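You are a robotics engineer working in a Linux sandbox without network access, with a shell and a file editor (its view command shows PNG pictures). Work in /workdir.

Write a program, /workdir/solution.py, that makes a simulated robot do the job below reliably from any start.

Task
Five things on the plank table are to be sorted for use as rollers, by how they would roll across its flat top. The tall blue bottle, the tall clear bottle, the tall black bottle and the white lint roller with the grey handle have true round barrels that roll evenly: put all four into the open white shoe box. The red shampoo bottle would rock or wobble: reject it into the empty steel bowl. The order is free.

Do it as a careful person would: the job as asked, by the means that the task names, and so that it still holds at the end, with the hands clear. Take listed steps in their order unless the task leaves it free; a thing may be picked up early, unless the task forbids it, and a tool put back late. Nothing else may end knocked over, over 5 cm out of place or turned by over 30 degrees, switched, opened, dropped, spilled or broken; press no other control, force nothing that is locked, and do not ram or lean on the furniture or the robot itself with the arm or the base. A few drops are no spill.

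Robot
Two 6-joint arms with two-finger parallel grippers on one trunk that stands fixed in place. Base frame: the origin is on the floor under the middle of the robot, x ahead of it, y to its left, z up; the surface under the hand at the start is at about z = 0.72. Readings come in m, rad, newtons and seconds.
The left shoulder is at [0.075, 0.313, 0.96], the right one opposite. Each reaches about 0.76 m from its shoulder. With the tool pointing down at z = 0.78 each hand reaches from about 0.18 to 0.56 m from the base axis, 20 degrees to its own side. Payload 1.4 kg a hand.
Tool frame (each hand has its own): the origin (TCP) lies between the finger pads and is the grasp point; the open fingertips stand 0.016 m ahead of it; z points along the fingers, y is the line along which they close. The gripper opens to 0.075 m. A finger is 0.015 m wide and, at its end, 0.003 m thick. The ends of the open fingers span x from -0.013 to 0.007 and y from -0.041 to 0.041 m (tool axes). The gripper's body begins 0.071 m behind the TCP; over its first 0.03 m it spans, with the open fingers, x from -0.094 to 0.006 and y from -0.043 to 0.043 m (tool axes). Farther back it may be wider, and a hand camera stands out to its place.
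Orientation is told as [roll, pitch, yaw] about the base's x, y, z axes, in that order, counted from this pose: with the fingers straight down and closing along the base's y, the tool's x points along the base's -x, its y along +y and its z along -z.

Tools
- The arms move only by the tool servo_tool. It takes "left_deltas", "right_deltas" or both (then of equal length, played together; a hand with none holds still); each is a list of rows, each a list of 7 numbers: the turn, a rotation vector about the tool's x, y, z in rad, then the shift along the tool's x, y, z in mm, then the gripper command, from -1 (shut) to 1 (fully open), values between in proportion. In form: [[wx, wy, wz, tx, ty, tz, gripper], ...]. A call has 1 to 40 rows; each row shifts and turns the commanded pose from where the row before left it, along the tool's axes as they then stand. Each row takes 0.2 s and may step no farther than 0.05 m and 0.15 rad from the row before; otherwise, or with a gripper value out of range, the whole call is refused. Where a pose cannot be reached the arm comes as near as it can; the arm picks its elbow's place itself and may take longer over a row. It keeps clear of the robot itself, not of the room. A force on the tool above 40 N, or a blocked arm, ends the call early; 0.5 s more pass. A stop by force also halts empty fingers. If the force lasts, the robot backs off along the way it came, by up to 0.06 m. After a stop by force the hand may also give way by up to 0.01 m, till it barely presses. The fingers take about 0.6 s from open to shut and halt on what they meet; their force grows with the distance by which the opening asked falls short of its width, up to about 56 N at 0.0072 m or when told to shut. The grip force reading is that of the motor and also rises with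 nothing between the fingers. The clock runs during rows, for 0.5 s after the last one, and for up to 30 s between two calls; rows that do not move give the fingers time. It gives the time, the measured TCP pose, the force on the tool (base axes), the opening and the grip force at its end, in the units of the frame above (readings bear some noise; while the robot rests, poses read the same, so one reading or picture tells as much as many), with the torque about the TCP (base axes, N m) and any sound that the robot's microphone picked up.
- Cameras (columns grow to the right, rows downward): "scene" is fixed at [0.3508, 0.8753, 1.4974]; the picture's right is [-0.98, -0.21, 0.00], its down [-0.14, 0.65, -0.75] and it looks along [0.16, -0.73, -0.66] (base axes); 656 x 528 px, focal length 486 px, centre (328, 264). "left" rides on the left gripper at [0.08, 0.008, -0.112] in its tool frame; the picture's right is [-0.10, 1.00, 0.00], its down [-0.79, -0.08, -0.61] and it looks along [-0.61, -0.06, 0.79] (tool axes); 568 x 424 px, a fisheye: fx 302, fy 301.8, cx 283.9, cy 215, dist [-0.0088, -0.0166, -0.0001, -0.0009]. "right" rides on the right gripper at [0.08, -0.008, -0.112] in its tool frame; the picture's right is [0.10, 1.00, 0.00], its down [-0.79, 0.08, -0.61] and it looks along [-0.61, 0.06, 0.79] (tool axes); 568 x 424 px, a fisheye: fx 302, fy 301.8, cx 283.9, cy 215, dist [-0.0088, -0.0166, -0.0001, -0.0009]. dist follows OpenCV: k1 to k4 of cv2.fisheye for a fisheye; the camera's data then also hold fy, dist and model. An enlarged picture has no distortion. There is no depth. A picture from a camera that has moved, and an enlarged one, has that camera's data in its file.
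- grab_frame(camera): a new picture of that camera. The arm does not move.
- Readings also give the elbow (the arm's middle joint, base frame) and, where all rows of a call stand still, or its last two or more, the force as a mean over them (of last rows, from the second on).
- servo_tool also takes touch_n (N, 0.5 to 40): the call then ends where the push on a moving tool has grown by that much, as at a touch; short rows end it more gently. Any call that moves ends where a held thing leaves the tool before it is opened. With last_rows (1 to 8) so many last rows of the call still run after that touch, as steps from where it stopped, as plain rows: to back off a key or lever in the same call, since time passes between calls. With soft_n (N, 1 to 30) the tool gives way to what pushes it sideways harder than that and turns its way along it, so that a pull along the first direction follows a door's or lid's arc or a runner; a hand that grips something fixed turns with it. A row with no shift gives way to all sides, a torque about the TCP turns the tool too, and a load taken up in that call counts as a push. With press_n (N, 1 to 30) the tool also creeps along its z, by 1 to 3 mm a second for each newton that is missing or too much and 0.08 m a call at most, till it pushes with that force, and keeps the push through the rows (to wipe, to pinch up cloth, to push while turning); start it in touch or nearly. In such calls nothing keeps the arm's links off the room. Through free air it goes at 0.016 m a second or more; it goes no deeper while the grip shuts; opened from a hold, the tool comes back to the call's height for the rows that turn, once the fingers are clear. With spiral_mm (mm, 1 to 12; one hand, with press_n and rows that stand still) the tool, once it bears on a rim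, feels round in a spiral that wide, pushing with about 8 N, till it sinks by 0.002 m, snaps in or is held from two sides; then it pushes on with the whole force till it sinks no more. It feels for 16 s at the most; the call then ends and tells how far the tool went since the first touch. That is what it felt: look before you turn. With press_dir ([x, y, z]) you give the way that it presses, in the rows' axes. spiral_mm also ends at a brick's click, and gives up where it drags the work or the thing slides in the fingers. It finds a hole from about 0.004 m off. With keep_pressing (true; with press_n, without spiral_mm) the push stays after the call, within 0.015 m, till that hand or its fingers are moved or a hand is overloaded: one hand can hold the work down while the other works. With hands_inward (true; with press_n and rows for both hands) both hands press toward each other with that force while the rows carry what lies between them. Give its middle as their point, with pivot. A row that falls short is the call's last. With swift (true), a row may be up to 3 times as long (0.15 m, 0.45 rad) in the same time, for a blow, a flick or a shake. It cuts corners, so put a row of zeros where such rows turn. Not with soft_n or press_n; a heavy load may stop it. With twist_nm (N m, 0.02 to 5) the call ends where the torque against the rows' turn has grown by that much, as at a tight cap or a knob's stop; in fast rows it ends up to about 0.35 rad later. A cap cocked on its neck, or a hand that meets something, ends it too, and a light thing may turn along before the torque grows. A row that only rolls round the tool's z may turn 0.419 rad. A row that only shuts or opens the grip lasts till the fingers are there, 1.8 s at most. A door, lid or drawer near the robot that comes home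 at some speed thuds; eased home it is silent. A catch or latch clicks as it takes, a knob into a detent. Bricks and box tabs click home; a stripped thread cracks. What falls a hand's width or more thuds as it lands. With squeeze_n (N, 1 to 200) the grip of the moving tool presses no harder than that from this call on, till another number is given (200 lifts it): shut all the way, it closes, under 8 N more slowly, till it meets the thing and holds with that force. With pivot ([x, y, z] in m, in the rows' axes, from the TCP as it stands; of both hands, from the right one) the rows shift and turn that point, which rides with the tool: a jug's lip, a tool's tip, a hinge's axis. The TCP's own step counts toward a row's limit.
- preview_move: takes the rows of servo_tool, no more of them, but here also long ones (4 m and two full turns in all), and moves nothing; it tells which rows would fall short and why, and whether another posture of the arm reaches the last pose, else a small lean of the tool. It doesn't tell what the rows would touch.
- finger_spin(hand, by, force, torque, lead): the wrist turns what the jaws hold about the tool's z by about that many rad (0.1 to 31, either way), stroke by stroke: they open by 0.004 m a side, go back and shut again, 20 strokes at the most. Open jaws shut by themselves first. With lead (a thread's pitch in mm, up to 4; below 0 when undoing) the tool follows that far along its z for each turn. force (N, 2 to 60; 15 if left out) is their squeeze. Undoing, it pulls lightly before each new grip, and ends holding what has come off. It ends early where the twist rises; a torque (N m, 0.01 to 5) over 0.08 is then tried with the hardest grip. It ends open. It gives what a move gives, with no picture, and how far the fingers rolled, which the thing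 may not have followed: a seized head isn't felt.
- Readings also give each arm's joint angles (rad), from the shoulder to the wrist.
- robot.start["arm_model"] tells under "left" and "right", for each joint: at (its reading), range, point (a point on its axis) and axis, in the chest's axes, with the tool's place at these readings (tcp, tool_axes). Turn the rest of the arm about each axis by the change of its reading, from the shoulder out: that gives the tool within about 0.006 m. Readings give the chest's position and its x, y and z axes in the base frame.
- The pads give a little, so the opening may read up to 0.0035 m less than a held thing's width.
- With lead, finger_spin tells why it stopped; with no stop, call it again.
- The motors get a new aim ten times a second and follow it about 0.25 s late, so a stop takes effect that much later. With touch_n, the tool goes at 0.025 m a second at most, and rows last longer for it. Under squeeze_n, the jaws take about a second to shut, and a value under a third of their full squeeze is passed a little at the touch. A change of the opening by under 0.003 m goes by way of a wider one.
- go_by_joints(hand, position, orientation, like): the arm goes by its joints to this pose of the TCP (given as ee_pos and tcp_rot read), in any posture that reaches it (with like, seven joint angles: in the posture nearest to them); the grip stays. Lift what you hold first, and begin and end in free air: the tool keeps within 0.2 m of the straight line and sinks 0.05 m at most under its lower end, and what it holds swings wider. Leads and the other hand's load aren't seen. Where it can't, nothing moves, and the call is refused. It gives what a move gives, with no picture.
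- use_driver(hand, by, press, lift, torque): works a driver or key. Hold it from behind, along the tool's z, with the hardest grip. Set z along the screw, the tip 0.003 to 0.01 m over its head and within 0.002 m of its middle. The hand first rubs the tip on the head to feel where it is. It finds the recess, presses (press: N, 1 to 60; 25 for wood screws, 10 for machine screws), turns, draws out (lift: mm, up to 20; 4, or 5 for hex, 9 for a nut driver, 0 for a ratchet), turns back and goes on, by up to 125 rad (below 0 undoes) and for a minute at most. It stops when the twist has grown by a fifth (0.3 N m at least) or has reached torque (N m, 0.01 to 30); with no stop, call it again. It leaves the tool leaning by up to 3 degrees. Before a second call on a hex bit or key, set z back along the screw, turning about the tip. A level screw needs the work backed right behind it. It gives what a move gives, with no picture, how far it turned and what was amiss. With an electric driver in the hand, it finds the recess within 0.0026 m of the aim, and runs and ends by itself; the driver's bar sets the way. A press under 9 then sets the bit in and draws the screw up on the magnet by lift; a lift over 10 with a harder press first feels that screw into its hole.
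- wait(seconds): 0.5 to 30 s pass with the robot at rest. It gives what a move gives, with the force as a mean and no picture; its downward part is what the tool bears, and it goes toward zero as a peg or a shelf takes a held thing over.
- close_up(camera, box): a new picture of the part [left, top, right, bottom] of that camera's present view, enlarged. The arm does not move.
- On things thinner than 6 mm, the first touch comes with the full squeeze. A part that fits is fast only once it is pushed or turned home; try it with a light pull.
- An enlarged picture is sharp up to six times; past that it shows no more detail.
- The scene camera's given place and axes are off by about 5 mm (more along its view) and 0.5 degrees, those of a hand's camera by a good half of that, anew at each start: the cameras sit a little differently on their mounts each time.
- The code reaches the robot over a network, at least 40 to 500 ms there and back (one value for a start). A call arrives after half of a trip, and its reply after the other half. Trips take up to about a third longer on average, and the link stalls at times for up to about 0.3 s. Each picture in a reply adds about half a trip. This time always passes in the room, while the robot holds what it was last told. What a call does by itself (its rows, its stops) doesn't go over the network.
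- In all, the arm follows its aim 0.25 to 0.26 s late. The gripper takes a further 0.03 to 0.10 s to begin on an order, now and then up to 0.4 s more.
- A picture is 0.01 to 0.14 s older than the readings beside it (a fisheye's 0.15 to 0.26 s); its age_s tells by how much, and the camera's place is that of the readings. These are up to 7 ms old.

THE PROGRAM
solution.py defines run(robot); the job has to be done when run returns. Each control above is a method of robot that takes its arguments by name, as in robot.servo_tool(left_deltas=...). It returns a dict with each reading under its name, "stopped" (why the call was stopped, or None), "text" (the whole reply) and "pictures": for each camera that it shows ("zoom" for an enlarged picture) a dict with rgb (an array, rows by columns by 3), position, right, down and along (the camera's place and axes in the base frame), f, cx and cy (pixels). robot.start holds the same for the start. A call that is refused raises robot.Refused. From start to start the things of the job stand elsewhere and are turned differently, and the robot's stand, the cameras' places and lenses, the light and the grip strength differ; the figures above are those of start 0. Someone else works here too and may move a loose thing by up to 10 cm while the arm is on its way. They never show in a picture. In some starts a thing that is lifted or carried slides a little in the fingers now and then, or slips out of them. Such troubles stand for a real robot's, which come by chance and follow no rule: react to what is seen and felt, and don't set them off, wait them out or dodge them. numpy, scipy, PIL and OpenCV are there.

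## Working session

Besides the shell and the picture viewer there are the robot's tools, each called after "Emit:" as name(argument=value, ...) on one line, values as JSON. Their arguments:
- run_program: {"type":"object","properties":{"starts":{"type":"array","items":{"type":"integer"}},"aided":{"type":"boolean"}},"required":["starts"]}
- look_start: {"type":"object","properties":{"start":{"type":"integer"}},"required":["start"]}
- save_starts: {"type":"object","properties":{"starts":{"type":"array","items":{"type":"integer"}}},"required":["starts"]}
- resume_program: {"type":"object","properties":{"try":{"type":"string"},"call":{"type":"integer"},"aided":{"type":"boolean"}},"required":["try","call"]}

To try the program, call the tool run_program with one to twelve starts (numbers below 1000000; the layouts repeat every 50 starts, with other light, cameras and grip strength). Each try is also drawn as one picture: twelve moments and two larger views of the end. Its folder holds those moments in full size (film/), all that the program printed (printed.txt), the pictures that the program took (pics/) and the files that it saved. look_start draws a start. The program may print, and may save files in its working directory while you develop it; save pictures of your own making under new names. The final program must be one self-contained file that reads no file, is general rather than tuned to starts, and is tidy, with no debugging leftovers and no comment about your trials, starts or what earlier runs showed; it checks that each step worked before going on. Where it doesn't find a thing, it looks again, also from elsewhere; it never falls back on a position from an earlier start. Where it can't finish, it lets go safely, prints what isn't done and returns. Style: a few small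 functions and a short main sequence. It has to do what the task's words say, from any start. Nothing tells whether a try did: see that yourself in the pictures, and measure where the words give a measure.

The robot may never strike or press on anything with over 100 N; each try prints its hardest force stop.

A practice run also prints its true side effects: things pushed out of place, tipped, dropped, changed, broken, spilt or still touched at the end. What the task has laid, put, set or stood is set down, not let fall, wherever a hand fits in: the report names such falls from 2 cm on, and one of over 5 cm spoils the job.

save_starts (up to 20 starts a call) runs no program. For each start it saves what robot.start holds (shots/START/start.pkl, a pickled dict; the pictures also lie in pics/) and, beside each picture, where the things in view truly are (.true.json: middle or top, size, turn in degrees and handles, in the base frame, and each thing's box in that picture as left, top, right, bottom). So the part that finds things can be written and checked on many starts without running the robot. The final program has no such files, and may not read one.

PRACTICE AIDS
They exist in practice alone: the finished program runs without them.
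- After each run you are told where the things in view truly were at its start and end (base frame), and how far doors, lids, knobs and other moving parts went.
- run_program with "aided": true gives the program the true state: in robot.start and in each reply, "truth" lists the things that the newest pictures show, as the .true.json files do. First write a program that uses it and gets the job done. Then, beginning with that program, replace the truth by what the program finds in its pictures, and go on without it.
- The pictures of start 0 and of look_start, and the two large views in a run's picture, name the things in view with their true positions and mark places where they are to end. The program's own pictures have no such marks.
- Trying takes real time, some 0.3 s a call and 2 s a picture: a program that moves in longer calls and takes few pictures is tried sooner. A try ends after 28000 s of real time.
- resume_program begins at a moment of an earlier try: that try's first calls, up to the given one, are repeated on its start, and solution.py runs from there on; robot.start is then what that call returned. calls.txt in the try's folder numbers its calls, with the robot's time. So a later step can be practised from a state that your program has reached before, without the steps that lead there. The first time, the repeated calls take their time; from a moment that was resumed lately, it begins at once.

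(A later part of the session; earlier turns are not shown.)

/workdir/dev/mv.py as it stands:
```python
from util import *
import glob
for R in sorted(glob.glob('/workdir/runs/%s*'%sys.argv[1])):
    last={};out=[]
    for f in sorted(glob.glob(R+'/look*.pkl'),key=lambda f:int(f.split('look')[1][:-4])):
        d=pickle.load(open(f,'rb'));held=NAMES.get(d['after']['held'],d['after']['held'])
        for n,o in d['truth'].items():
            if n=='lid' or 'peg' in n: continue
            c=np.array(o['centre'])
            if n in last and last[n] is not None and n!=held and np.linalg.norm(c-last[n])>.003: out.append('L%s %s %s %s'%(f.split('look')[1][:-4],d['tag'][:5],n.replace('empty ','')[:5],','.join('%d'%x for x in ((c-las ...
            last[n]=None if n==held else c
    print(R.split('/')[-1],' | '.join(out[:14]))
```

```bash
cd /workdir; ls; ls runs | tail -20; cd dev; wc -l p1.py p2.py p3.py p4.py; python3 mv.py 013
```

```text
dev
pics
runs
shots
solution.py
start0
010_start11
010_start2
010_start25
010_start27
010_start8
011_start27
012_start0
012_start11
012_start2
012_start25
012_start4
012_start8
013_start1
013_start13
013_start16
013_start18
013_start19
013_start24
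013_start25
013_start28
  390 p1.py
  371 p2.py
  192 p3.py
  156 p4.py
 1109 total
013_start1 L18 set_d shoel 98,8,0 | L20 take shoel -98,-8,0 | L26 take lint  79,47,0 | L26 take shoel 98,8,0
013_start13 L17 set_d shoel 98,7,0 | L20 reach shoel -98,-7,0 | L25 take shoel 98,7,0
013_start16 L25 reach shoel 98,7,0 | L26 put shoel -98,-7,0 | L28 set_d shoel 98,7,0
013_start18 L10 put shoel 98,7,0 | L20 take shoel -98,-7,0 | L26 take shoel 98,7,0
013_start19 L19 set_d shoel 98,7,0 | L21 take shoel -98,-7,0 | L26 set_d shoel 98,7,0
013_start24 L18 set_d shoel 98,7,0 | L21 reach shoel -98,-7,0 | L26 take shoel 98,7,0
013_start25 L26 set_d shoel 98,7,0
013_start28 L31 set_d shoel 98,8,0
```

```bash
cd /workdir/dev; cat p1.py
```

```text
"""Put three tall bottles and a lint roller into the shoe box, and the shampoo into the bowl.

The things are found by fitting their outlines to the pictures of all three cameras; the same
fit tells how far each arm truly is from its readings. Poses are 4 x 4 matrices in the base
frame, and most functions take whole arrays of them.
"""
import cv2
import numpy as np
from scipy.spatial.transform import Rotation

TABLE, TABLE_WIDTH, FLOOR = 0.72, 1.26, 0.003
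AREA = (0.28, 0.92, -0.68, 0.68)
X, Y, Z = np.eye(3)
RANDOM = np.random.default_rng(0)


# ---------------------------------------------------------------- geometry

def dot(a, b):
    return np.einsum("...i,...i->...", a, b)


def norm(a):
    return np.sqrt(dot(a, a))


def unit(a):
    return a / (norm(a)[..., None] + 1e-9)


def ramp(value, zero, one):
    return np.clip((value - zero) / (one - zero), 0, 1)


def grid(*axes):
    return np.stack(np.meshgrid(*axes, indexing="ij"), -1).reshape(-1, len(axes))


def shift(offset):
    pose = np.tile(np.eye(4), np.shape(offset)[:-1] + (1, 1))
    pose[..., :3, 3] = offset
    return pose


def turn(axis, angle=1.0):
    vector = np.asarray(angle)[..., None] * axis
    pose = shift(0 * vector)
    pose[..., :3, :3] = Rotation.from_rotvec(vector.reshape(-1, 3)).as_matrix().reshape(pose[..., :3, :3].shape)
    return pose


def apply(pose, points):
    return points @ np.swapaxes(pose[..., :3, :3], -1, -2) + pose[..., None, :3, 3]


def invert(pose):
    back = shift(-np.einsum("...ji,...j->...i", pose[..., :3, :3], pose[..., :3, 3]))
    back[..., :3, :3] = np.swapaxes(pose[..., :3, :3], -1, -2)
    return back


def nudge(pose, twist):
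    """The pose turned about its own origin by twist[:3] and shifted by twist[3:] (base axes)."""
    moved = turn(twist[..., :3]) @ pose
    moved[..., :3, 3] = pose[..., :3, 3] + twist[..., 3:]
    return moved


def twist_between(start, end):
    rotation = end[..., :3, :3] @ np.swapaxes(start[..., :3, :3], -1, -2)
    return np.concatenate([Rotation.from_matrix(rotation).as_rotvec(), end[..., :3, 3] - start[..., :3, 3]], -1)


def apart(start, end):
    """How far two poses are apart, a radian counting as 0.1 m."""
    return norm(twist_between(start, end) * np.repeat([0.1, 1], 3))


def climb(score, points, spread, rounds=4, keep=48):
    """Random search for the best point; score(points, fineness) may sharpen as the search narrows."""
    for step in range(rounds + 1):
        values = np.concatenate([score(part, 0.6 ** step) for part in np.array_split(points, len(points) // 4000 + 1)])
        best = points[np.argsort(-values)[:max(keep >> step, 4)]]
        noise = RANDOM.normal(size=(8 * keep, points.shape[1])) * 0.55 ** step
        points = np.vstack([best, np.resize(best, noise.shape) + noise @ spread])
    return best[0]


# ---------------------------------------------------------------- the things

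BLUE, RED, DUSKY, BLACK, GREY, WHITE, PLAIN, BROWN = range(8)


class Round:
    """A body of revolution about its z axis, with the origin under its foot.

    profile: (height, radius) from foot to top; tints: (height it begins at, tint);
    rims: (height, +1 or -1) of the circles that face up or down; holds: heights to grip it at.
    """

    def __init__(self, name, profile, tints, rims, holds=(), hollow=False):
        self.name, self.holds, self.hollow, self.pose = name, holds, hollow, None
        self.heights, self.radii = np.array(profile).T
        self.length, self.width = self.heights[-1], self.radii.max()
        along = np.arange(0.012, self.length - 0.003, self.length / 17)
        slope = (self.radius(along + 0.002) - self.radius(along - 0.002)) / 0.004
        sides = [(h, s, side, 0) for h, s in zip(along, slope) for side in (-1, 1) if abs(s) < 1.2 and not hollow]
        arcs = [(h, 0, 2.7 * ((k + 0.5) / count - 0.5), end) for h, end in rims
                for count in [min(int(self.radius(h) / 0.005) + 2, 15)] for k in range(count)]
        self.marks = np.array(sides + arcs).T
        self.tints = np.array([[tint for start, tint in tints if start <= h][-1] for h in self.marks[0]])
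        steps = np.arange(0.012, self.length, 0.016)
        self.balls = np.array([(0, 0, h, self.radius(h)) for h in steps])
        if hollow:
            self.balls = np.array([(r * np.cos(a), r * np.sin(a), h - 0.008, 0.01) for a in np.arange(0, 6.28, 0.14)
                                   for h in (0.025, 0.04, self.length) for r in [self.radius(h) - 0.008]])

    def radius(self, height):
        return np.interp(height, self.heights, self.radii)

    def outline(self, eye):
        """Seen from eye (own frame): outline points, their tangents, points just inside, tints, and which exist."""
        height, slope, angle, end = self.marks
        radius, over = self.radius(height), eye[..., 2:] - height
        cos = np.where(end, 0, (radius + slope * over) / (norm(eye[..., :2])[..., None] + 1e-6))
        angle = np.where(end, angle + np.pi * (end * over > 0), angle * np.arccos(np.clip(cos, -1, 1)))
        angle = angle + np.arctan2(eye[..., 1:2], eye[..., :1])
        out = np.stack([np.cos(angle), np.sin(angle), 0 * angle], -1)
        points = height[:, None] * Z + radius[:, None] * out
        tangents = np.where(end[:, None], out[..., [1, 0, 2]] * [-1, 1, 0], Z + slope[:, None] * out)
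        return points, tangents, points - 0.007 * out - 0.004 * end[:, None] * Z, self.tints, np.abs(cos) < 0.9

    def contains(self, point):
        return norm(point[..., :2] - self.pose[:2, 3]) < 0.75 * self.width


class Box:
    """An open box with the origin under the middle of its floor."""

    hollow, heights, radii = True, 0.0, 0.0

    def __init__(self, name, size):
        self.name, self.pose, self.length = name, None, size[2]
        self.half = np.array(size[:2]) / 2 - 0.002
        marks, balls = [], []
        for out in (X, Y, -X, -Y):
            along = np.cross(Z, out)
            wall, reach = out * (np.abs(out[:2]) @ self.half), np.abs(along[:2]) @ self.half
            for s in np.linspace(-0.9, 0.9, int(reach / 0.014)) * reach:
                marks.append((wall + s * along + self.length * Z, along, -Z, out, 0 * Z))
            for s in np.linspace(-0.85, 0.85, int(reach / 0.025)) * reach:
                marks.append((wall + 0.002 * out + s * along, along, Z, out, out))
            for side, h in grid([-1, 1], [0.025, 0.06, 0.095]):
                marks.append((wall + 0.002 * out + side * (reach + 0.002) * along + h * Z, Z, -side * along, out, out))
            balls += [(*(wall + s * along + h * Z), 0.005) for s, h in
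                      grid(np.arange(-reach, reach, 0.009), np.linspace(0.004, self.length - 0.004, 13))]
        self.marks, self.balls = np.swapaxes(marks, 0, 1), np.array(balls)

    def outline(self, eye):
        points, tangents, inward, out, face = self.marks
        sight = eye[..., None, :] - points
        return (points + 0 * sight, tangents + 0 * sight, points + 0.012 * inward + 0 * sight,
                np.where(dot(sight, out) > 0, PLAIN, BROWN), dot(sight, face) >= 0.03 * norm(face))

    def contains(self, point):
        return (np.abs((point - self.pose[:3, 3]) @ self.pose[:3, :2]) < self.half).all(-1)


def bottle(name, height, shoulder, radius, cap, *tints):
    profile = [(0, radius - 0.003), (0.005, radius), (shoulder, radius), (height - 0.025, 0.0135),
               (height - 0.0215, 0.0135), (height - 0.021, cap), (height, cap)]
    return Round(name, profile, [(0, tints[0]), (0.06, tints[-1])], [(0.001, -1), (height, 1)], holds=[height - 0.011])


def lint_roller(name):
    profile = [(0, 0.0245), (0.001, 0.0255), (0.1, 0.0255), (0.1001, 0.0155), (0.125, 0.0108), (0.14, 0.0115),
               (0.165, 0.0135), (0.19, 0.0145), (0.207, 0.012), (0.214, 0.007), (0.217, 0.002)]
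    return Round(name, profile, [(0, PLAIN), (0.003, WHITE), (0.099, PLAIN)], [(0.001, -1), (0.1, 1), (0.2155, 1)],
                 holds=[0.178, 0.065])


def middle(thing, pose=None):
    pose = thing.pose if pose is None else pose
    return pose[..., :3, 3] + thing.length / 2 * pose[..., :3, 2]


def ends(thing):
    return apply(thing.pose, np.array([0 * Z, thing.length * Z]))


def resting(thing, places, floor=TABLE):
    """Poses on the floor from rows of (x, y) of the middle, heading and tilt of the axis."""
    tilt = places[..., 3:]
    pose = turn(Z, places[..., 2]) @ turn(Y, tilt[..., 0])
    pose[..., :2, 3] = places[..., :2] - thing.length / 2 * pose[..., :2, 2]
    pose[..., 2, 3] = floor + (thing.radii * np.abs(np.sin(tilt)) - thing.heights * np.cos(tilt)).max(-1)
    return pose


def balls_of(thing, pose):
    centres = apply(pose, thing.balls[:, :3])
    return np.concatenate([centres, 0 * centres[..., :1] + thing.balls[:, 3:]], -1)


# ---------------------------------------------------------------- the arms' build

LINKS = [((0, 0, 0), Z), ((0.02, 0, 0), Y), ((0, 0, 0.264), Y), ((0, 0, 0.2522), Y), ((0, 0, 0.074), -X), ((0, 0, 0), Z)]
TCP = np.array([0.044, 0, 0.1662])
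LIMITS = np.array([(-1.6, 1.6), (-1.4, 2.0), (0.38, 2.76), (-1.28, 1.76), (-1.4, 1.4), (-1.95, 1.95)])
OPEN = 0.075


def base_of(side):
    return np.array([0.06, 0.3 * side, 0.96])


def chain(side, joints):
    """The frames of the six joints and of the tool."""
    frames = [shift(base_of(side))]
    for k, (offset, axis) in enumerate(LINKS):
        frames.append(frames[-1] @ shift(offset) @ turn(axis, joints[..., k]))
    return frames[1:] + [frames[-1] @ shift(TCP)]


def joints_for(side, pose):
    wrist = pose[..., :3, 3] - pose[..., :3, :3] @ TCP - base_of(side)
    out, x, z = unit(wrist * [1, 1, 0]), pose[..., :3, 0], pose[..., :3, 2]
    pitch = np.arctan2(dot(z, out), z[..., 2]) % (2 * np.pi)
    shoulder, upper, fore, hand = (norm(np.array(offset)) for offset, _ in LINKS[1:5])
    far, high = dot(wrist, out) - shoulder - hand * np.sin(pitch), wrist[..., 2] - hand * np.cos(pitch)
    bend = np.arccos(np.clip((far ** 2 + high ** 2 - upper ** 2 - fore ** 2) / (2 * upper * fore), -1, 1))
    lift = np.arctan2(far, high) - np.arctan2(fore * np.sin(bend), upper + fore * np.cos(bend))
    under = np.cos(pitch)[..., None] * out - np.sin(pitch)[..., None] * Z
    return np.stack([np.arctan2(out[..., 1], out[..., 0]), lift, bend, pitch - lift - bend,
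                     np.arcsin(np.clip(dot(z, np.cross(Z, out)), -1, 1)),
                     np.arctan2(dot(np.cross(under, x), z), dot(under, x))], -1)


def slack(joints):
    return np.minimum(joints - LIMITS[:, 0], LIMITS[:, 1] - joints).min(-1)


def hand_balls(opening, steps):
    """Fingers, body and camera as balls (x, y, z, radius) in the tool's frame."""
    corners = np.array([(-0.001, 0.001, 0.01, 0.007), (-0.003, 0.006, -0.06, 0.011),
                        (-0.003, 0.024, -0.058, 0.011), (-0.086, 0.005, -0.064, 0.011)]) + [0, opening / 2, 0, 0]
    shares = grid(*[range(steps + 1)] * 4)
    finger = shares[shares.sum(1) == steps] @ corners / steps
    body = [(x, y, -0.087, 0.02) for x, y in grid(np.linspace(-0.012, -0.076, steps), np.linspace(-0.03, 0.03, steps))]
    motor = [(-0.044, 0, z, 0.034) for z in (-0.12, -0.155, -0.19)]
    camera = [(0.01, 0, -0.117, 0.009), (0.034, 0, -0.116, 0.009), (0.056, 0, -0.115, 0.009), (0.084, 0, -0.117, 0.021)]
    return np.vstack([finger, finger * [1, -1, 1, 1], body, motor, camera])


def arm_balls(side, joints, opening, steps=3):
    frames = chain(side, joints)
    along = np.linspace(0, 0.26, 2 * steps)
    parts = [(frames[6], hand_balls(opening, steps)),
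             (frames[3], np.array([(0, 0, 0, 0.042), (-0.05, 0, 0.074, 0.042)])),
             (frames[2], np.array([(-0.05 + 0.19 * s, 0, s, 0.038) for s in along])),
             (frames[1], np.array([(0, 0, s, 0.04) for s in along]))]
    centres = np.concatenate([apply(frame, balls[:, :3]) for frame, balls in parts], -2)
    return np.concatenate([centres, 0 * centres[..., :1] + np.vstack([balls[:, 3:] for _, balls in parts])], -1)


# ---------------------------------------------------------------- pictures

def tint_maps(rgb):
    """For each tint, how well each pixel fits it (0 to 1)."""
    r, g, b = np.moveaxis(np.log(cv2.GaussianBlur(rgb, (0, 0), 1.3) + 8), -1, 0)
    light, warm, green = (r + g + b) / 3, r - b, g - (r + b) / 2
    neutral = (np.abs(warm) < 0.25) & (np.abs(green) < 0.1) & (light > 3.6)
    if neutral.any():
        warm, green = warm - np.median(warm[neutral]), green - np.median(green[neutral])
    plain, dull = (ramp(np.abs(warm), limit + 0.15, limit) * ramp(np.abs(green), 0.22, 0.12) for limit in (0.18, 0.32))
    red = ramp(green, -0.15, -0.3) * ramp(warm, 0, 0.2)
    dusky = np.maximum(red, 0.75 * ramp(green, 0.03, -0.03) * ramp(warm, -0.3, -0.15) * ramp(light, 5.2, 4.9))
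    return np.stack([ramp(warm, -0.3, -0.6), red, dusky, dull * ramp(light, 4.3, 3.9),
                     plain * ramp(light, 3.6, 4.0), plain * ramp(light, 4.3, 4.8), plain * ramp(light, 3.2, 3.6),
                     ramp(warm, 0.05, 0.2) * ramp(warm, 1.2, 1.0) * ramp(np.abs(green), 0.25, 0.15)])


def contrast_channels(rgb):
    grey = rgb.mean(-1, keepdims=True)
    return grey + 2 * (rgb - grey)


def edge_maps(rgb):
    """At blurs of 1, 2, 4 ... pixels: the edges' direction, as cosine and sine of the doubled angle."""
    maps = []
    for blur in 2.0 ** np.arange(5):
        soft = cv2.GaussianBlur(contrast_channels(rgb), (0, 0), blur)
        dv, du = np.gradient(soft, axis=(0, 1)) * (blur / (soft.mean(-1, keepdims=True) + 25))
        uu, vv, uv = dot(du, du), dot(dv, dv), dot(du, dv)
        maps.append(np.stack([uu - vv, 2 * uv], -1) / (uu + vv + 0.04 ** 2)[..., None])
    return np.stack(maps)


class Mount:
    """What carries the scene camera. error is how far it is off its given place."""

    SPREAD, DRIFT, KEEP = np.array([0.006] * 3 + [0.004] * 3), np.full(6, 0.0003), np.ones(6)

    def __init__(self, name, picture):
        self.name, self.anchor, self.error = name, shift(picture["position"]), np.zeros(6)

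    def correction(self, error):
        return nudge(self.anchor, error) @ invert(self.anchor)


class View:
    def __init__(self, picture, mount):
        self.picture, self.mount, self.rgb = picture, mount, picture["rgb"].astype(np.float32)
        self.given = shift(picture["position"])
        self.given[:3, :3] = Rotation.from_matrix(np.transpose([picture[k] for k in ("right", "down", "along")])).as_matrix()
        self.tints, self.edges = tint_maps(self.rgb), edge_maps(self.rgb)
        self.sharp = cv2.GaussianBlur(contrast_channels(self.rgb), (0, 0), 0.8)
        self.size, self.depths = np.array(self.rgb.shape[1::-1]), {}

    def camera(self, error=None):
        return self.mount.correction(self.mount.error if error is None else error) @ self.given

    def pixels(self, points):
        """Pixel places of points given in the camera's frame."""
        lens, points = self.picture, points.astype(np.float32)
        scale = 1 / np.maximum(points[..., 2], 1e-3)
        if lens.get("model") == "fisheye":
            off = norm(points[..., :2]) + 1e-9
            angle = np.arctan2(off, points[..., 2])
            bent = np.polyval(np.float32([*lens["dist"][::-1], 1]), np.minimum(angle, 1.2) ** 2)
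            scale = angle * bent / off
        focal = np.float32([lens["f"], lens.get("fy", lens["f"])])
        return points[..., :2] * scale[..., None] * focal + np.float32([lens["cx"] - 0.5, lens["cy"] - 0.5])

    def index(self, pixels):
        return tuple(np.clip(pixels[..., k] + 0.5, 0, self.size[k] - 1).astype(int) for k in (1, 0))

    def cover(self, thing, balls):
        """Note how far off the nearest of these balls is at each pixel; they may hide the thing."""
        centres = apply(invert(self.camera()), balls[:, :3])
        far, depth = norm(centres), np.full(self.size[::-1], 9, np.float32)
        spots, radii = self.pixels(centres), self.picture["f"] * balls[:, 3] / far
        for k in np.argsort(-far):
            if centres[k, 2] > 0.3 * far[k] and far[k] > 0.035:
                cv2.circle(depth, (int(spots[k, 0]), int(spots[k, 1])), int(1.08 * radii[k]) + 2, float(far[k]), -1)
        depth[:4] = depth[-4:] = depth[:, :4] = depth[:, -4:] = 0
        if self.picture.get("model") == "fisheye":
            cv2.circle(depth, (int(self.picture["cx"]), int(self.picture["cy"])), int(1.25 * self.picture["f"]),
                       0, int(0.4 * self.picture["f"]))
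        self.depths[thing] = depth

    def trace(self, thing, seen_as):
        """The outline of a thing with the poses seen_as in the camera's frame."""
        points, tangents, inner, tints, exist = thing.outline(invert(seen_as)[..., :3, 3])
        spots = apply(seen_as, points)
        pixels, far = self.pixels(spots), norm(spots)
        normals = unit(self.pixels(apply(seen_as, points + 0.002 * tangents)) - pixels)[..., ::-1] * [1, -1]
        shown = exist & (self.depths[thing][self.index(pixels)] > far)
        return points, pixels, normals, far, shown, self.tints[(tints, *self.index(self.pixels(apply(seen_as, inner))))]

    def match(self, thing, seen_as, blur):
        """How many outline points are in sight, and how many of them lie on an edge of the right tint."""
        _, pixels, normals, far, shown, tinted = self.trace(thing, seen_as)
        level = np.clip(np.log2(blur * self.picture["f"] / far) + 0.5, 0, 4).astype(int)
        edge = self.edges[(level, *self.index(pixels))]
        edge = edge[..., 0] * (normals[..., 0] ** 2 - normals[..., 1] ** 2) + edge[..., 1] * 2 * normals.prod(-1)
        return np.stack([shown.sum(-1), (shown * tinted * (0.25 + 0.75 * edge)).sum(-1)]) / shown.shape[-1]

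    def misses(self, thing, seen_as, reach):
        """Outline points, their normals, how many pixels along these the nearest edge lies, and weights."""
        points, pixels, normals, far, shown, tinted = self.trace(thing, seen_as)
        reach = np.clip(reach * self.picture["f"] / far, 250 * reach + 1.5, 1500 * reach + 2)
        steps = np.linspace(-1, 1, 33)
        line = pixels[:, None] + (reach[:, None] * steps)[..., None] * normals[:, None]
        ahead, behind = (cv2.remap(self.sharp, np.float32(line + s * normals[:, None]), None, cv2.INTER_LINEAR) for s in (0.8, -0.8))
        rise = norm(ahead - behind)
        best = (rise * (1 - 0.5 * steps ** 2)).argmax(1)
        strength = (rise / ((ahead + behind).mean(-1) / 2 + 25))[np.arange(len(best)), best]
        weights = shown * (0.15 + 0.85 * tinted) * ramp(strength, 0.04, 0.2) * (1 - steps[best] ** 2) ** 2
        return points, normals * shown[:, None], reach * steps[best], weights / (2.5 ** 2 + (0.0012 * self.picture["f"] / far) ** 2)


def tally(views, thing, poses, blur):
    return sum(view.match(thing, invert(view.camera()) @ poses, blur) for view in views)


def evidence(views, thing, poses, blur):
    """Above 0 where the pictures speak for the thing at these poses, below 0 where they speak against."""
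    shown, matched = tally(views, thing, poses, blur)
    return matched - 0.35 * shown
```

```bash
cd /workdir/dev; cat p2.py
```

```text
# ---------------------------------------------------------------- moving

class Setback(Exception):
    """A step that didn't work; the job goes on from a fresh look."""


def read_pose(reply, name):
    pose = shift(reply[name + "_ee_pos"])
    pose[:3, :3] = Rotation.from_euler("xyz", reply[name + "_tcp_rot"]).as_matrix() @ np.diag([-1, 1, -1])
    return pose


class Arm:
    """An arm and the mount of its camera. error: six joint offsets, then the hand's play in its own frame."""

    PLAY = [0.006] * 3 + [0.002] * 3
    SPREAD = np.array([0.016, 0.024, 0.022, 0.03, 0.026, 0.045] + PLAY)
    DRIFT, KEEP = np.array([0.001] * 6 + PLAY), np.repeat([1, 0], 6)

    def __init__(self, robot, name, side):
        self.robot, self.name, self.side, self.error = robot, name, side, np.zeros(12)
        self.note(robot.start)
        self.aim, self.opening, self.lookout = self.reading, OPEN, None

    def note(self, reply):
        self.reading, self.width = read_pose(reply, self.name), reply[self.name + "_gripper_width"]

    def pose(self, error=None):
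        """Where the hand truly is."""
        error = self.error if error is None else error
        joints = joints_for(self.side, self.reading) + error[..., :6]
        return chain(self.side, joints)[-1] @ nudge(np.eye(4), error[..., 6:])

    def as_read(self, pose):
        """What the readings show when the hand truly has this pose."""
        joints = joints_for(self.side, pose @ invert(nudge(np.eye(4), self.error[6:])))
        return chain(self.side, joints - self.error[:6])[-1]

    def correction(self, error):
        return self.pose(error) @ invert(self.reading)

    def balls(self, steps):
        return arm_balls(self.side, joints_for(self.side, self.pose()), self.width, steps)

    def send(self, aims, **options):
        """Lead the commanded pose through these aims, a row for each; returns why it was stopped, if it was."""
        aims, self.lookout = np.concatenate([self.aim[None], aims, aims[-1:]]), None
        steps = invert(aims[:-1]) @ aims[1:]
        rows = np.column_stack([Rotation.from_matrix(steps[:, :3, :3]).as_rotvec(), 1000 * steps[:, :3, 3],
                                np.full(len(steps), 2 * self.opening / OPEN - 1)])
        for first in range(0, len(rows), 40):
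            reply = self.robot.servo_tool(**{self.name + "_deltas": rows[first:first + 40].tolist()}, **options)
            self.note(reply)
            if reply["stopped"]:
                break
        self.aim = aims[apart(aims, self.reading).argmin() if reply["stopped"] else -1]
        if "out of reach" in reply["text"] or "now the measured" in reply["text"] or apart(self.aim, self.reading) > 0.045:
            self.aim = self.reading
        return reply["stopped"]

    def follow(self, way, **options):
        """Go along way(s), s from 0 to 1, in short rows that start and end gently."""
        for count in range(3, 200):
            aims = way((1 - np.cos(np.linspace(0, np.pi, count + 1))) / 2)
            steps = twist_between(aims[:-1], aims[1:])
            if norm(steps[:, :3]).max() < 0.12 and norm(steps[:, 3:]).max() < (0.005 if options else 0.03):
                break
        stopped = self.send(aims[1:], **options)
        if stopped and not options:
            raise Setback(stopped)
        return stopped

    def glide(self, aim, **options):
        start, twist = self.aim, twist_between(self.aim, aim)
        return self.follow(lambda s: nudge(start, s[:, None] * twist), **options)

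    def lag(self):
        """How far the soft joints rest off the command. It holds for as long as the arm moves the same way."""
        return twist_between(self.aim, self.reading)

    def head_for(self, pose, lag, **options):
        return self.glide(nudge(self.as_read(pose), -lag), **options)

    def grip(self, opening):
        self.opening = opening
        self.send(self.aim[None])

    def check_hold(self):
        if self.width < 0.012:
            raise Setback(f"the {self.name} hand has lost its load")


# ---------------------------------------------------------------- keeping track

class Scene:
    """Where the things and the hands are. cov is the joint uncertainty of all mounts' errors and all poses."""

    def __init__(self, robot):
        self.robot = robot
        self.arms = [Arm(robot, "left", 1), Arm(robot, "right", -1)]
        self.mounts = [Mount("scene", robot.start["pictures"]["scene"]), *self.arms]
        self.box = Box("shoe box", (0.311, 0.191, 0.116))
        self.bowl = Round("steel bowl", [(0, 0.058), (0.05, 0.088), (0.054, 0.097), (0.056, 0.097)], [(0, WHITE)],
                          [(0.0545, 1), (0.0545, -1)], hollow=True)
        self.shampoo = bottle("red shampoo bottle", 0.151, 0.101, 0.034, 0.015, DUSKY, RED)
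        self.roller = lint_roller("lint roller")
        clear = bottle("clear bottle", 0.201, 0.132, 0.0297, 0.016, GREY)
        black = bottle("black bottle", 0.221, 0.145, 0.0297, 0.016, BLACK)
        blue = bottle("blue bottle", 0.241, 0.157, 0.0297, 0.016, BLUE)
        self.jobs = [self.shampoo, clear, black, blue, self.roller]
        self.things = [blue, self.shampoo, self.bowl, self.box, black, self.roller, clear]
        self.held = self.holder = self.in_hand = None
        self.clutter, self.last_seen = np.zeros((0, 4)), {}
        self.forget()

    def forget(self):
        for thing in self.things:
            thing.pose = None
        for mount in self.mounts:
            mount.error = 0 * mount.SPREAD
        spreads = [mount.SPREAD for mount in self.mounts] + [np.ones(6)] * len(self.things)
        stops = np.cumsum([len(spread) for spread in spreads])
        self.parts = dict(zip(self.mounts + self.things, map(slice, [0, *stops], stops)))
        self.cov, self.moved, self.table = np.diag(np.concatenate(spreads)) ** 2, np.zeros(stops[-1]), (AREA[0], 0)

    def on_table(self, points, margin):
        """table holds the x of its near edge and the y of its middle."""
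        return (points[:, 0] > self.table[0] + margin) & (np.abs(points[:, 1] - self.table[1]) < TABLE_WIDTH / 2 - margin)

    def known(self, but=None):
        return [thing for thing in self.things if thing.pose is not None and thing is not but]

    def vessel(self, thing):
        return self.bowl if thing is self.shampoo else self.box

    def is_done(self, thing):
        vessel = self.vessel(thing)
        return thing.pose is not None and vessel.pose is not None and vessel.contains(middle(thing))

    def undone(self):
        return [thing for thing in self.jobs if not self.is_done(thing)]

    def within(self, point, measure):
        """measure(vessel) for points in the box or bowl, 0 for points elsewhere."""
        return sum(measure(vessel) * vessel.contains(point) for vessel in self.known() if vessel.hollow) + 0 * point[..., 0]

    def room(self, arm, thing):
        others = [balls_of(other, other.pose) for other in self.known(but=thing)]
        return Room(np.vstack([self.clutter, *others, *(other.balls(2) for other in self.arms if other is not arm)]))

    def cover(self, views, things):
        arms = [arm.balls(6) for arm in self.arms]
        for thing in things:
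            balls = np.vstack(arms + [balls_of(other, other.pose) for other in self.known(but=thing)])
            for view in views:
                view.cover(thing, balls)

    def loosen(self, owner, keep, spread):
        """Keep so much of what is known about a mount or a thing, and add this uncertainty."""
        part = self.parts[owner]
        self.cov[part] *= np.reshape(keep, (-1, 1))
        self.cov[:, part] *= keep
        self.cov[part, part] += np.diag(spread) ** 2
        self.moved[part] *= keep

    def play(self, thing):
        """How a thing may turn and shift between two looks: one that stands or lies stays on its floor."""
        if thing is self.held:
            return np.array([0.008, 0.012, 0.008, 0.001, 0.0006, 0.001])
        if 0.05 < abs(thing.pose[2, 2]) < 0.999:
            return np.array([0.03] * 3 + [0.002] * 3)
        return np.array([1e-5, 1e-5, 0.015 if thing is self.box or thing.pose[2, 2] < 0.5 else 1e-5, 0.002, 0.002, 1e-5])

    def place(self, thing, pose):
        """Begin to track a thing anew from this pose."""
        thing.pose = pose
        if thing is self.held:
            self.in_hand = invert(self.holder.pose()) @ pose
        self.loosen(thing, 0, self.play(thing) * (3 if thing is self.held else 15))

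    def hold(self, arm, thing):
        self.holder, self.held = arm, thing
        self.place(thing, thing.pose)

    def pose_after(self, thing, steps):
        """A thing's pose with the unknowns changed by these steps; a held one turns about the pads."""
        step = steps[..., self.parts[thing]]
        if thing is self.held:
            hand = self.holder.pose(self.holder.error + steps[..., self.parts[self.holder]])
            return hand @ nudge(np.eye(4), step) @ self.in_hand
        return nudge(thing.pose, step)

    def correct(self, step):
        self.moved += step
        for thing in self.known():
            thing.pose = self.pose_after(thing, step)
        for mount in self.mounts:
            mount.error = mount.error + step[self.parts[mount]]
        if self.held:
            self.in_hand = invert(self.holder.pose()) @ self.held.pose

    def compare(self, view, things, reach):
        """For the outline points in a view: how they move with each unknown, how far they miss, and their weights."""
        trials, columns = 1e-3 * np.eye(len(self.cov) + 1, len(self.cov), -1), []
        back = invert(view.camera(view.mount.error + trials[:, self.parts[view.mount]]))
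        for thing in things:
            seen_as = back @ self.pose_after(thing, trials)
            points, normals, misses, weights = view.misses(thing, seen_as[0], reach)
            pixels = view.pixels(apply(seen_as, points))
            columns.append(np.vstack([dot(pixels[1:] - pixels[0], normals) / 1e-3, misses, weights]))
        *slopes, misses, weights = np.hstack(columns)
        return np.array(slopes), misses, weights

    def fit(self, views):
        """Draw the outlines onto the edges by moving things and cameras; returns the new uncertainty."""
        self.cover(views, self.known())
        stiffness = np.linalg.inv(self.cov)
        for reach in (0.008, 0.006, 0.004, 0.003, 0.003, 0.002, 0.002):
            normal, pull = stiffness.copy(), -stiffness @ self.moved
            for view in views if self.known() else []:
                slopes, misses, weights = self.compare(view, self.known(), reach)
                normal += slopes * weights @ slopes.T
                pull += slopes @ (weights * misses)
            self.correct(np.linalg.solve(normal, pull))
        return np.linalg.inv(normal)

    def line_up(self, view, cov):
        """Bring a view roughly into line with the known things, searching the ways it is least sure of."""
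        def score(draws, fineness):
            steps = draws @ ways
            back = invert(view.camera(view.mount.error + steps[:, self.parts[view.mount]]))
            shown, matched = sum(view.match(thing, back @ self.pose_after(thing, steps), 0.01 * fineness) for thing in things)
            return matched - 0.35 * shown - 0.01 * dot(draws, draws)

        things, root = self.known(), np.linalg.cholesky(cov).T
        if things:
            self.cover([view], things)
            turns, sizes, _ = np.linalg.svd(root @ self.compare(view, things, 0.002)[0], full_matrices=False)
            ways = turns.T[:8] @ root
            draws = np.vstack([np.zeros(8), 1.5 * RANDOM.normal(size=(int(np.clip(30 * sizes[0], 500, 6000)), 8))])
            self.correct(climb(score, draws, 0.4 * np.eye(8), 5, 32) @ ways)

    def guesses(self, thing):
        """Batches of places to try a thing at, the likeliest first, each with the spread to refine it by."""
        def spots(step, headings, tilts):
            places = grid(np.arange(*AREA[:2], step), np.arange(*AREA[2:], step), headings, tilts)
            return places[self.on_table(places, 0.025)]

        standing = spots(0.009, [0], [0]), [0.004, 0.004, 0, 0]
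        lying = spots(0.02, np.arange(0, 2 * np.pi, 0.26), [np.pi / 2]), [0.008, 0.008, 0.1, 0]
        leaning = spots(0.02, np.arange(0, 2 * np.pi, 0.35), [0.1, 0.3, 0.55, 0.8, 1.05, 1.3, 1.85, 2.1])
        leaning = leaning[self.within(leaning[:, :3], lambda vessel: 1) > 0], [0.008, 0.008, 0.12, 0.1]
        if thing.hollow:
            return [standing if thing is self.bowl else (spots(0.02, np.arange(0, np.pi, 0.13), [0]), [0.008, 0.008, 0.05, 0])]
        return [lying, leaning, standing] if thing is self.roller else [standing, lying, leaning]

    def search(self, views, thing):
        """The best pose for a thing on the table, and the evidence for it; far from where it was takes more."""
        def poses(places):
            return resting(thing, places, TABLE + self.within(places[..., :3], lambda vessel: FLOOR * (not thing.hollow)))

        def score(places, fineness):
            tried = poses(places)
            taken = sum(ramp(norm(middle(thing, tried) - middle(other)), 0.05, 0.03)
                        for other in self.known(but=thing) if not (thing.hollow or other.hollow))
            far = ramp(norm(places[:, :2] - self.last_seen[thing]), 0.12, 0.4) if thing in self.last_seen else 0.3
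            leaning = np.abs(np.sin(2 * places[:, 3])) > 0.01
            return evidence(views, thing, tried, 0.008 * fineness) - taken - len(views) * (0.1 * far + 0.06 * leaning)

        found = (-1.0, None)
        for places, spread in self.guesses(thing):
            if len(places) and found[0] < 0.2 * len(views):
                place = climb(score, places, np.diag(spread))[None]
                found = max(found, (score(place, 0.3)[0], poses(place)[0]), key=lambda pair: pair[0])
        return found

    def follow(self, views, thing):
        """Take a pose close by for a thing if that fits clearly better; a held one swings and slides between the pads."""
        def poses(draws):
            return self.pose_after(thing, draws * spread @ np.eye(len(self.cov))[self.parts[thing]])

        def score(draws, fineness):
            return evidence(views, thing, poses(draws), 0.006 * fineness) - 0.02 * dot(draws, draws)

        spread = self.play(thing) * ([4, 25, 4, 6, 2, 6] if thing is self.held else 7)
        best = climb(score, RANDOM.normal(size=(2000 if thing is self.held else 400, 6)), 0.25 * np.eye(6), 3, 16)
        if score(best, 0.5) > score(0 * best, 0.5) + (0.15 if thing is self.held else 0.08):
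            self.place(thing, poses(best))

    def update(self, views, things):
        """Look for those of the things that these views don't show where they were."""
        for thing in things:
            self.cover(views, [thing])
            if thing.pose is not None:
                self.follow(views, thing)
            shown, matched = (1, 0.35) if thing.pose is None else tally(views, thing, thing.pose, 0.0024)
            if matched < 0.58 * shown and shown > 0.3 and thing is not self.held:
                value, pose = self.search(views, thing)
                if value > max(matched - 0.35 * shown, 0) + 0.15:
                    self.place(thing, pose)
                elif matched < 0.25 * shown:
                    thing.pose = None

    def wood_at(self, views, points):
        """In how many views each point is in the open, and in how many of these it has the colour of the planks."""
        self.cover(views, [None])
        spots = [(view, view.index(view.pixels(apply(invert(view.camera()), points)))) for view in views]
        return sum((view.depths[None][index] > 2) * np.stack([np.ones(len(points)), view.tints[BROWN][index]]) for view, index in spots)

    def find_table(self, views):
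        def wood_on(table):
            self.table = table
            return self.on_table(spots, 0) @ (wooden - 0.55 * shown)

        spots = grid(np.arange(0.2, 0.7, 0.01), np.arange(-0.85, 0.85, 0.01), [TABLE])
        shown, wooden = self.wood_at(views, spots)
        self.table = max(grid(np.arange(0.245, 0.6, 0.01), np.arange(-0.205, 0.2, 0.01)), key=wood_on)

    def find_clutter(self, views):
        """Stack balls on the table where, away from the things, no view shows the planks."""
        axes = np.arange(*AREA[:2], 0.01), np.arange(*AREA[2:], 0.01), TABLE + np.arange(6) * 0.03
        points = grid(*axes)
        shown, wooden = self.wood_at(views[1:], points)[0], self.wood_at(views, points)[1]
        near = Room(ball for thing in self.known() for ball in balls_of(thing, thing.pose))
        away = (near.gap(points) > 0.05) & (self.within(points, lambda vessel: 1) == 0)
        solid = ((shown > 0) & (wooden < 0.5) & away & self.on_table(points, 0.03)).reshape(*map(len, axes)).cumprod(2)
        solid = cv2.morphologyEx(np.uint8(solid), cv2.MORPH_OPEN, np.ones((3, 3)))
        points = points.reshape(*solid.shape, 3)[::2, ::2][solid[::2, ::2] > 0]
        self.clutter = np.column_stack([points, np.full(len(points), 0.015)])

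    def find_things(self, views):
        """With nothing known: begin from each view in turn, and keep what then fits all views best."""
        tries = []
        for order in (views[first:] + views[:first] for first in range(len(views))):
            self.forget()
            for count, view in enumerate(order):
                self.line_up(view, self.fit(order[:count]))
                self.update(order[:count + 1], self.things[:4])
            self.fit(views)
            self.find_table(views)
            self.update(views, self.things)
            self.fit(views)
            value = sum(evidence(views, thing, thing.pose, 0.003) for thing in self.known())
            tries.append((value, self.table, self.moved, {thing: thing.pose for thing in self.known()}))
        self.forget()
        _, self.table, moved, poses = max(tries, key=lambda found: found[0])
        self.correct(moved)
        for thing, pose in poses.items():
            self.place(thing, pose)

    def take_in(self, views):
        for mount in self.mounts:
            mount.error = mount.error * mount.KEEP
            self.loosen(mount, mount.KEEP, mount.DRIFT)
        for thing in self.known():
            self.loosen(thing, 1, self.play(thing))
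        self.correct(0 * self.moved)
        if len(self.known()) < 4 and not self.held:
            self.find_things(views)
        for count, view in enumerate(views):
            self.line_up(view, self.fit(views[:count]))
        self.fit(views)
        self.update(views, self.things)
        self.cov, self.views = self.fit(views), views
        self.moved[:] = 0
        self.last_seen.update({thing: middle(thing)[:2] for thing in self.known()})

    def look(self):
        self.take_in([View(self.robot.grab_frame(camera=mount.name)["pictures"][mount.name], mount) for mount in self.mounts])
```

```bash
cd /workdir/dev; cat p3.py
```

```text
# ---------------------------------------------------------------- planning

ROOMY, GOOD, TIGHT = 0.024, 0.013, 0.006
BACK = 0.07


class Room:
    """How far each point of the work space is from the nearest of these balls."""

    LOW, CELLS, STEP, RANGE = np.array([0.1, -0.75, 0.7]), np.array([175, 300, 110]), 0.005, 0.075

    def __init__(self, balls, besides=None):
        self.gaps = besides.gaps.copy() if besides else np.full(self.CELLS, self.RANGE, np.float32)
        for *centre, radius in balls:
            low, high = (self.cell(np.array(centre) + side * (radius + self.RANGE)) for side in (-1, 1))
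            x, y, z = (np.float32(self.LOW[k] + self.STEP * np.arange(low[k], high[k]) - centre[k]) ** 2 for k in range(3))
            part = self.gaps[tuple(map(slice, low, high))]
            np.minimum(part, np.sqrt(x[:, None, None] + y[:, None] + z) - np.float32(radius), out=part)

    def cell(self, points):
        return np.clip((points - self.LOW) / self.STEP + 0.5, 0, self.CELLS - 1).astype(int)

    def gap(self, points):
        return self.gaps[tuple(np.moveaxis(self.cell(points), -1, 0))]

    def clearance(self, balls):
        return (self.gap(balls[..., :3]) - balls[..., 3]).min(-1)

    def ease(self, arm, joints, opening):
        """The margin that an arm has to things, to the table and to its joints' limits, in m."""
        balls = arm_balls(arm.side, joints, opening)
        over_table = (balls[..., 2] - balls[..., 3]).min(-1) - TABLE
        return np.min([self.clearance(balls), 4 * over_table, 0.15 * slack(joints - arm.error[:6])], 0)


def grips_of(thing):
    """Tool poses in a thing's frame, and the opening that each needs."""
    heights, angles = grid(thing.holds, np.radians([-20, -5, 10, 25, 40, 55, 125, 140, 155, 170, 185])).T
    grips = shift(heights[:, None] * Z) @ turn(Y, np.pi / 2 + angles) @ shift(0.003 * X)
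    return grips, np.minimum(2 * thing.radius(heights) + 0.034, OPEN)


def rise(scene, thing, poses):
    """How far a thing goes straight up from these poses, or comes straight down to them."""
    return 0.06 + scene.within(middle(thing, poses), lambda vessel: vessel.length - 0.025)


def access(scene, room, arm, thing, poses, grips, openings):
    """For each pose of a thing and each grip: the tool pose that best takes it there or leaves it, and its margin."""
    tools = poses[:, None, None] @ turn(Z, np.arange(0, 2 * np.pi, np.pi / 14)) @ grips[:, None]
    lifts = shift(rise(scene, thing, poses)[:, None, None] * np.linspace(0, 1, 3)[:, None] * Z)
    excused = 0.02 if np.array_equal(poses[0], thing.pose) else [0.008, 0.005, 0.001]
    free = (room.clearance(balls_of(thing, lifts @ poses[:, None])) + excused).min(-1)
    margins = np.where((slack(joints_for(arm.side, tools)) > 0) & (free > 0)[:, None, None], free[:, None, None], -1)
    for grip, opening in enumerate(openings):
        pose, spin = np.nonzero(margins[:, grip] > 0)
        tool = tools[pose, grip, spin][:, None]
        joints = joints_for(arm.side, np.concatenate([lifts[pose] @ tool, tool @ shift([[0, 0, -BACK / 2], [0, 0, -BACK]])], 1))
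        margin = np.minimum(room.ease(arm, joints, opening).min(-1), np.minimum(free[pose], ROOMY))
        margins[pose, grip, spin] = margin - 0.001 * norm(joints[:, 0, 4:])
    best = margins.argmax(-1)
    return np.take_along_axis(tools, best[..., None, None, None], 2)[:, :, 0], margins.max(-1)


def goals_for(scene, thing):
    """The poses that a thing may end in, and a small bonus for those that keep the box's handiest corner free."""
    vessel = scene.vessel(thing)
    if vessel.pose is None:
        raise Setback(f"the {vessel.name} is out of sight")
    if thing is scene.shampoo:
        spots = grid([-0.01, 0, 0.01], [-0.01, 0, 0.01], [FLOOR])
        return vessel.pose @ shift(spots), -0.3 * norm(spots[:, :2])
    x, y = vessel.half - thing.width - 0.018
    poses = vessel.pose @ shift(grid(np.linspace(-x, x, 11), np.linspace(-y, y, 4), [FLOOR]))
    corners = apply(vessel.pose, grid([-1, 1], [-1, 1], [0]) * [*vessel.half, 0])
    far = norm(poses[:, :3, 3] - corners[norm(corners - base_of(1)).argmin()])
    return poses, 0.02 * (far - far.max()) * (thing is not scene.roller)


def prospects(scene, thing, poses):
    """For each pose of a thing in its vessel: the least margin with which the others can then go in, one by one."""
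    def margins(room, other, poses):
        return np.array([access(scene, room, arm, other, poses, *grips_of(other))[1].max(1) for arm in scene.arms])

    rest = [other for other in scene.undone() if other in scene.known(but=thing) and scene.vessel(other) is scene.vessel(thing)]
    fixed = Room(np.vstack([balls_of(other, other.pose) for other in scene.known(but=thing) if other not in rest]))
    able, least = {other: margins(fixed, other, other.pose[None]) > TIGHT for other in rest}, np.full(len(poses), ROOMY)
    for number, pose in enumerate(poses):
        room = Room(balls_of(thing, pose), fixed)
        for other in rest:
            goals, bonus = goals_for(scene, other)
            margin = np.where(able[other], margins(room, other, goals), 0).max(0).clip(0, 0.018)
            best = (margin + bonus).argmax()
            least[number], room = min(least[number], margin[best]), Room(balls_of(other, goals[best]), room)
    return least


def stages_for(scene, thing):
    """Poses on the table close to where a thing is: standing, and if it lies now, lying turned every way."""
    near = np.arange(-2, 3)
    places = np.vstack([grid(near * 0.035, near * 0.035, np.arange(0, 2 * np.pi, np.pi / 8), [np.pi / 2]),
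                        grid(near * 0.06, near * 0.06, [0], [0])]) + [*middle(thing)[:2], 0, 0]
    poses = resting(thing, places)
    outside = scene.within(places[:, :3], lambda vessel: 1) == 0
    natural = poses[:, 2, 2] > thing.pose[2, 2] - 0.5
    return poses[outside & natural & scene.on_table(poses[:, :3, 3], 0.04) & scene.on_table(places, 0.06)]


def merit(margins, bonus):
    return np.where(margins > TIGHT, margins + bonus[:, None], -1)


def plan_for(scene, thing):
    """How to move a thing: (merit, arm, tool pose, opening, targets); targets() gives poses and a bonus for each.

    Where no grip both takes it up and sets it into its vessel, it is first put down handier on the table.
    """
    grips, openings = grips_of(thing)
    rooms = [scene.room(arm, thing) for arm in scene.arms]

    def reach(poses):
        tools, margins = zip(*(access(scene, room, arm, thing, poses, grips, openings) for room, arm in zip(rooms, scene.arms)))
        return np.array(tools), np.array(margins)

    def plan(margins, targets):
        margins = merit(np.minimum(now, margins), targets()[1]).max(1)
        arm, grip = np.unravel_index(margins.argmax(), margins.shape)
        return margins.max(), scene.arms[arm], tools[arm, 0, grip], openings[grip], targets

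    tools, now = reach(thing.pose[None])
    goals, bonus = goals_for(scene, thing)
    last = reach(goals)[1]
    usable, outlook = last.max((0, 2)) > TIGHT, np.zeros(len(goals))
    outlook[usable] = prospects(scene, thing, goals[usable])
    bonus = bonus + 1.5 * (np.minimum(outlook, 0.018) - 0.018)
    direct = plan(last, lambda: (goals_for(scene, thing)[0], bonus))
    if direct[0] > (GOOD if thing.pose[2, 2] < 0.9 else -0.5):
        return direct
    stages = stages_for(scene, thing)
    between = reach(stages)[1]
    onward = merit(np.minimum(between, merit(last, bonus - bonus.max()).max(1, keepdims=True)), np.zeros(len(stages))).max((0, 2))
    onward += bonus.max() - ROOMY - 0.02 * norm(middle(thing, stages) - middle(thing))
    staged = plan(between, lambda: (stages, onward))
    return staged if staged[0] > direct[0] + 0.004 else direct


def choose(scene, things):
    """The first of the things that has a good plan, else the one with the best; the roller goes in last if it can."""
    options = []
    for thing in things:
        if thing.pose is not None and scene.vessel(thing).pose is not None and (thing is not scene.roller or not options):
            plan = plan_for(scene, thing)
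            options += [(thing, *plan)] * bool(plan[0] > -0.5)
            if plan[0] > GOOD:
                break
    return max(options, key=lambda option: option[1], default=None)


def travel(scene, arm, end):
    """Go to a pose by the joints, on a way that is bent round whatever stands between."""
    room, offsets, shares = scene.room(arm, scene.held), arm.error[:6], np.linspace(0, 1, 28)
    aim, start, goal = joints_for(arm.side, np.array([arm.aim, arm.reading, arm.as_read(end)])) + offsets

    def joints(bends, s, first):
        waves = np.sin(np.pi * s[:, None] * [1, 2, 3])
        return first + s[:, None] * (goal - first) + waves @ bends.reshape(*bends.shape[:-1], 3, 6)

    def margins(bends):
        way = joints(bends, shares, start)
        margin = room.ease(arm, way, max(arm.width, arm.opening))
        if scene.held:
            load = balls_of(scene.held, chain(arm.side, way)[-1] @ scene.in_hand)
            margin = np.min([margin, room.clearance(load), (load[..., 2] - load[..., 3]).min(-1) - TABLE + 0.01], 0)
        return margin

    def score(bends, _):
        return -((1 - margins(bends) / 0.04).clip(0) ** 3).sum(-1) - 0.04 * dot(bends / scale, bends / scale)

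    def keeps(margin):
        """Whether the way keeps this margin, but for the stretches where it leaves or enters a tighter spot."""
        now, gain = margins(bends), 0.4 * margin * apart(arm.pose(), end) / 0.1
        return (now + 0.003 >= np.minimum(np.minimum(now[0] + gain * shares, now[-1] + gain * shares[::-1]), margin)).all()

    bends, scale = np.zeros(18), np.outer([1, 0.5, 0.25], [0.15, 0.2, 0.25, 0.3, 0.25, 0.2]).ravel()
    for wanted in (0.032, 0.026, 0.02, 0.015, 0.01):
        if not keeps(wanted):
            bends = climb(score, np.vstack([bends, RANDOM.normal(size=(500, 18)) * scale]), 0.4 * np.diag(scale), 6, 24)
    if margins(bends).min() < min(0.003, margins(bends)[[0, -1]].min() - 0.003):
        raise Setback(f"the {arm.name} arm finds no free way")
    arm.follow(lambda s: chain(arm.side, joints(bends, s, aim) - offsets)[-1])
```

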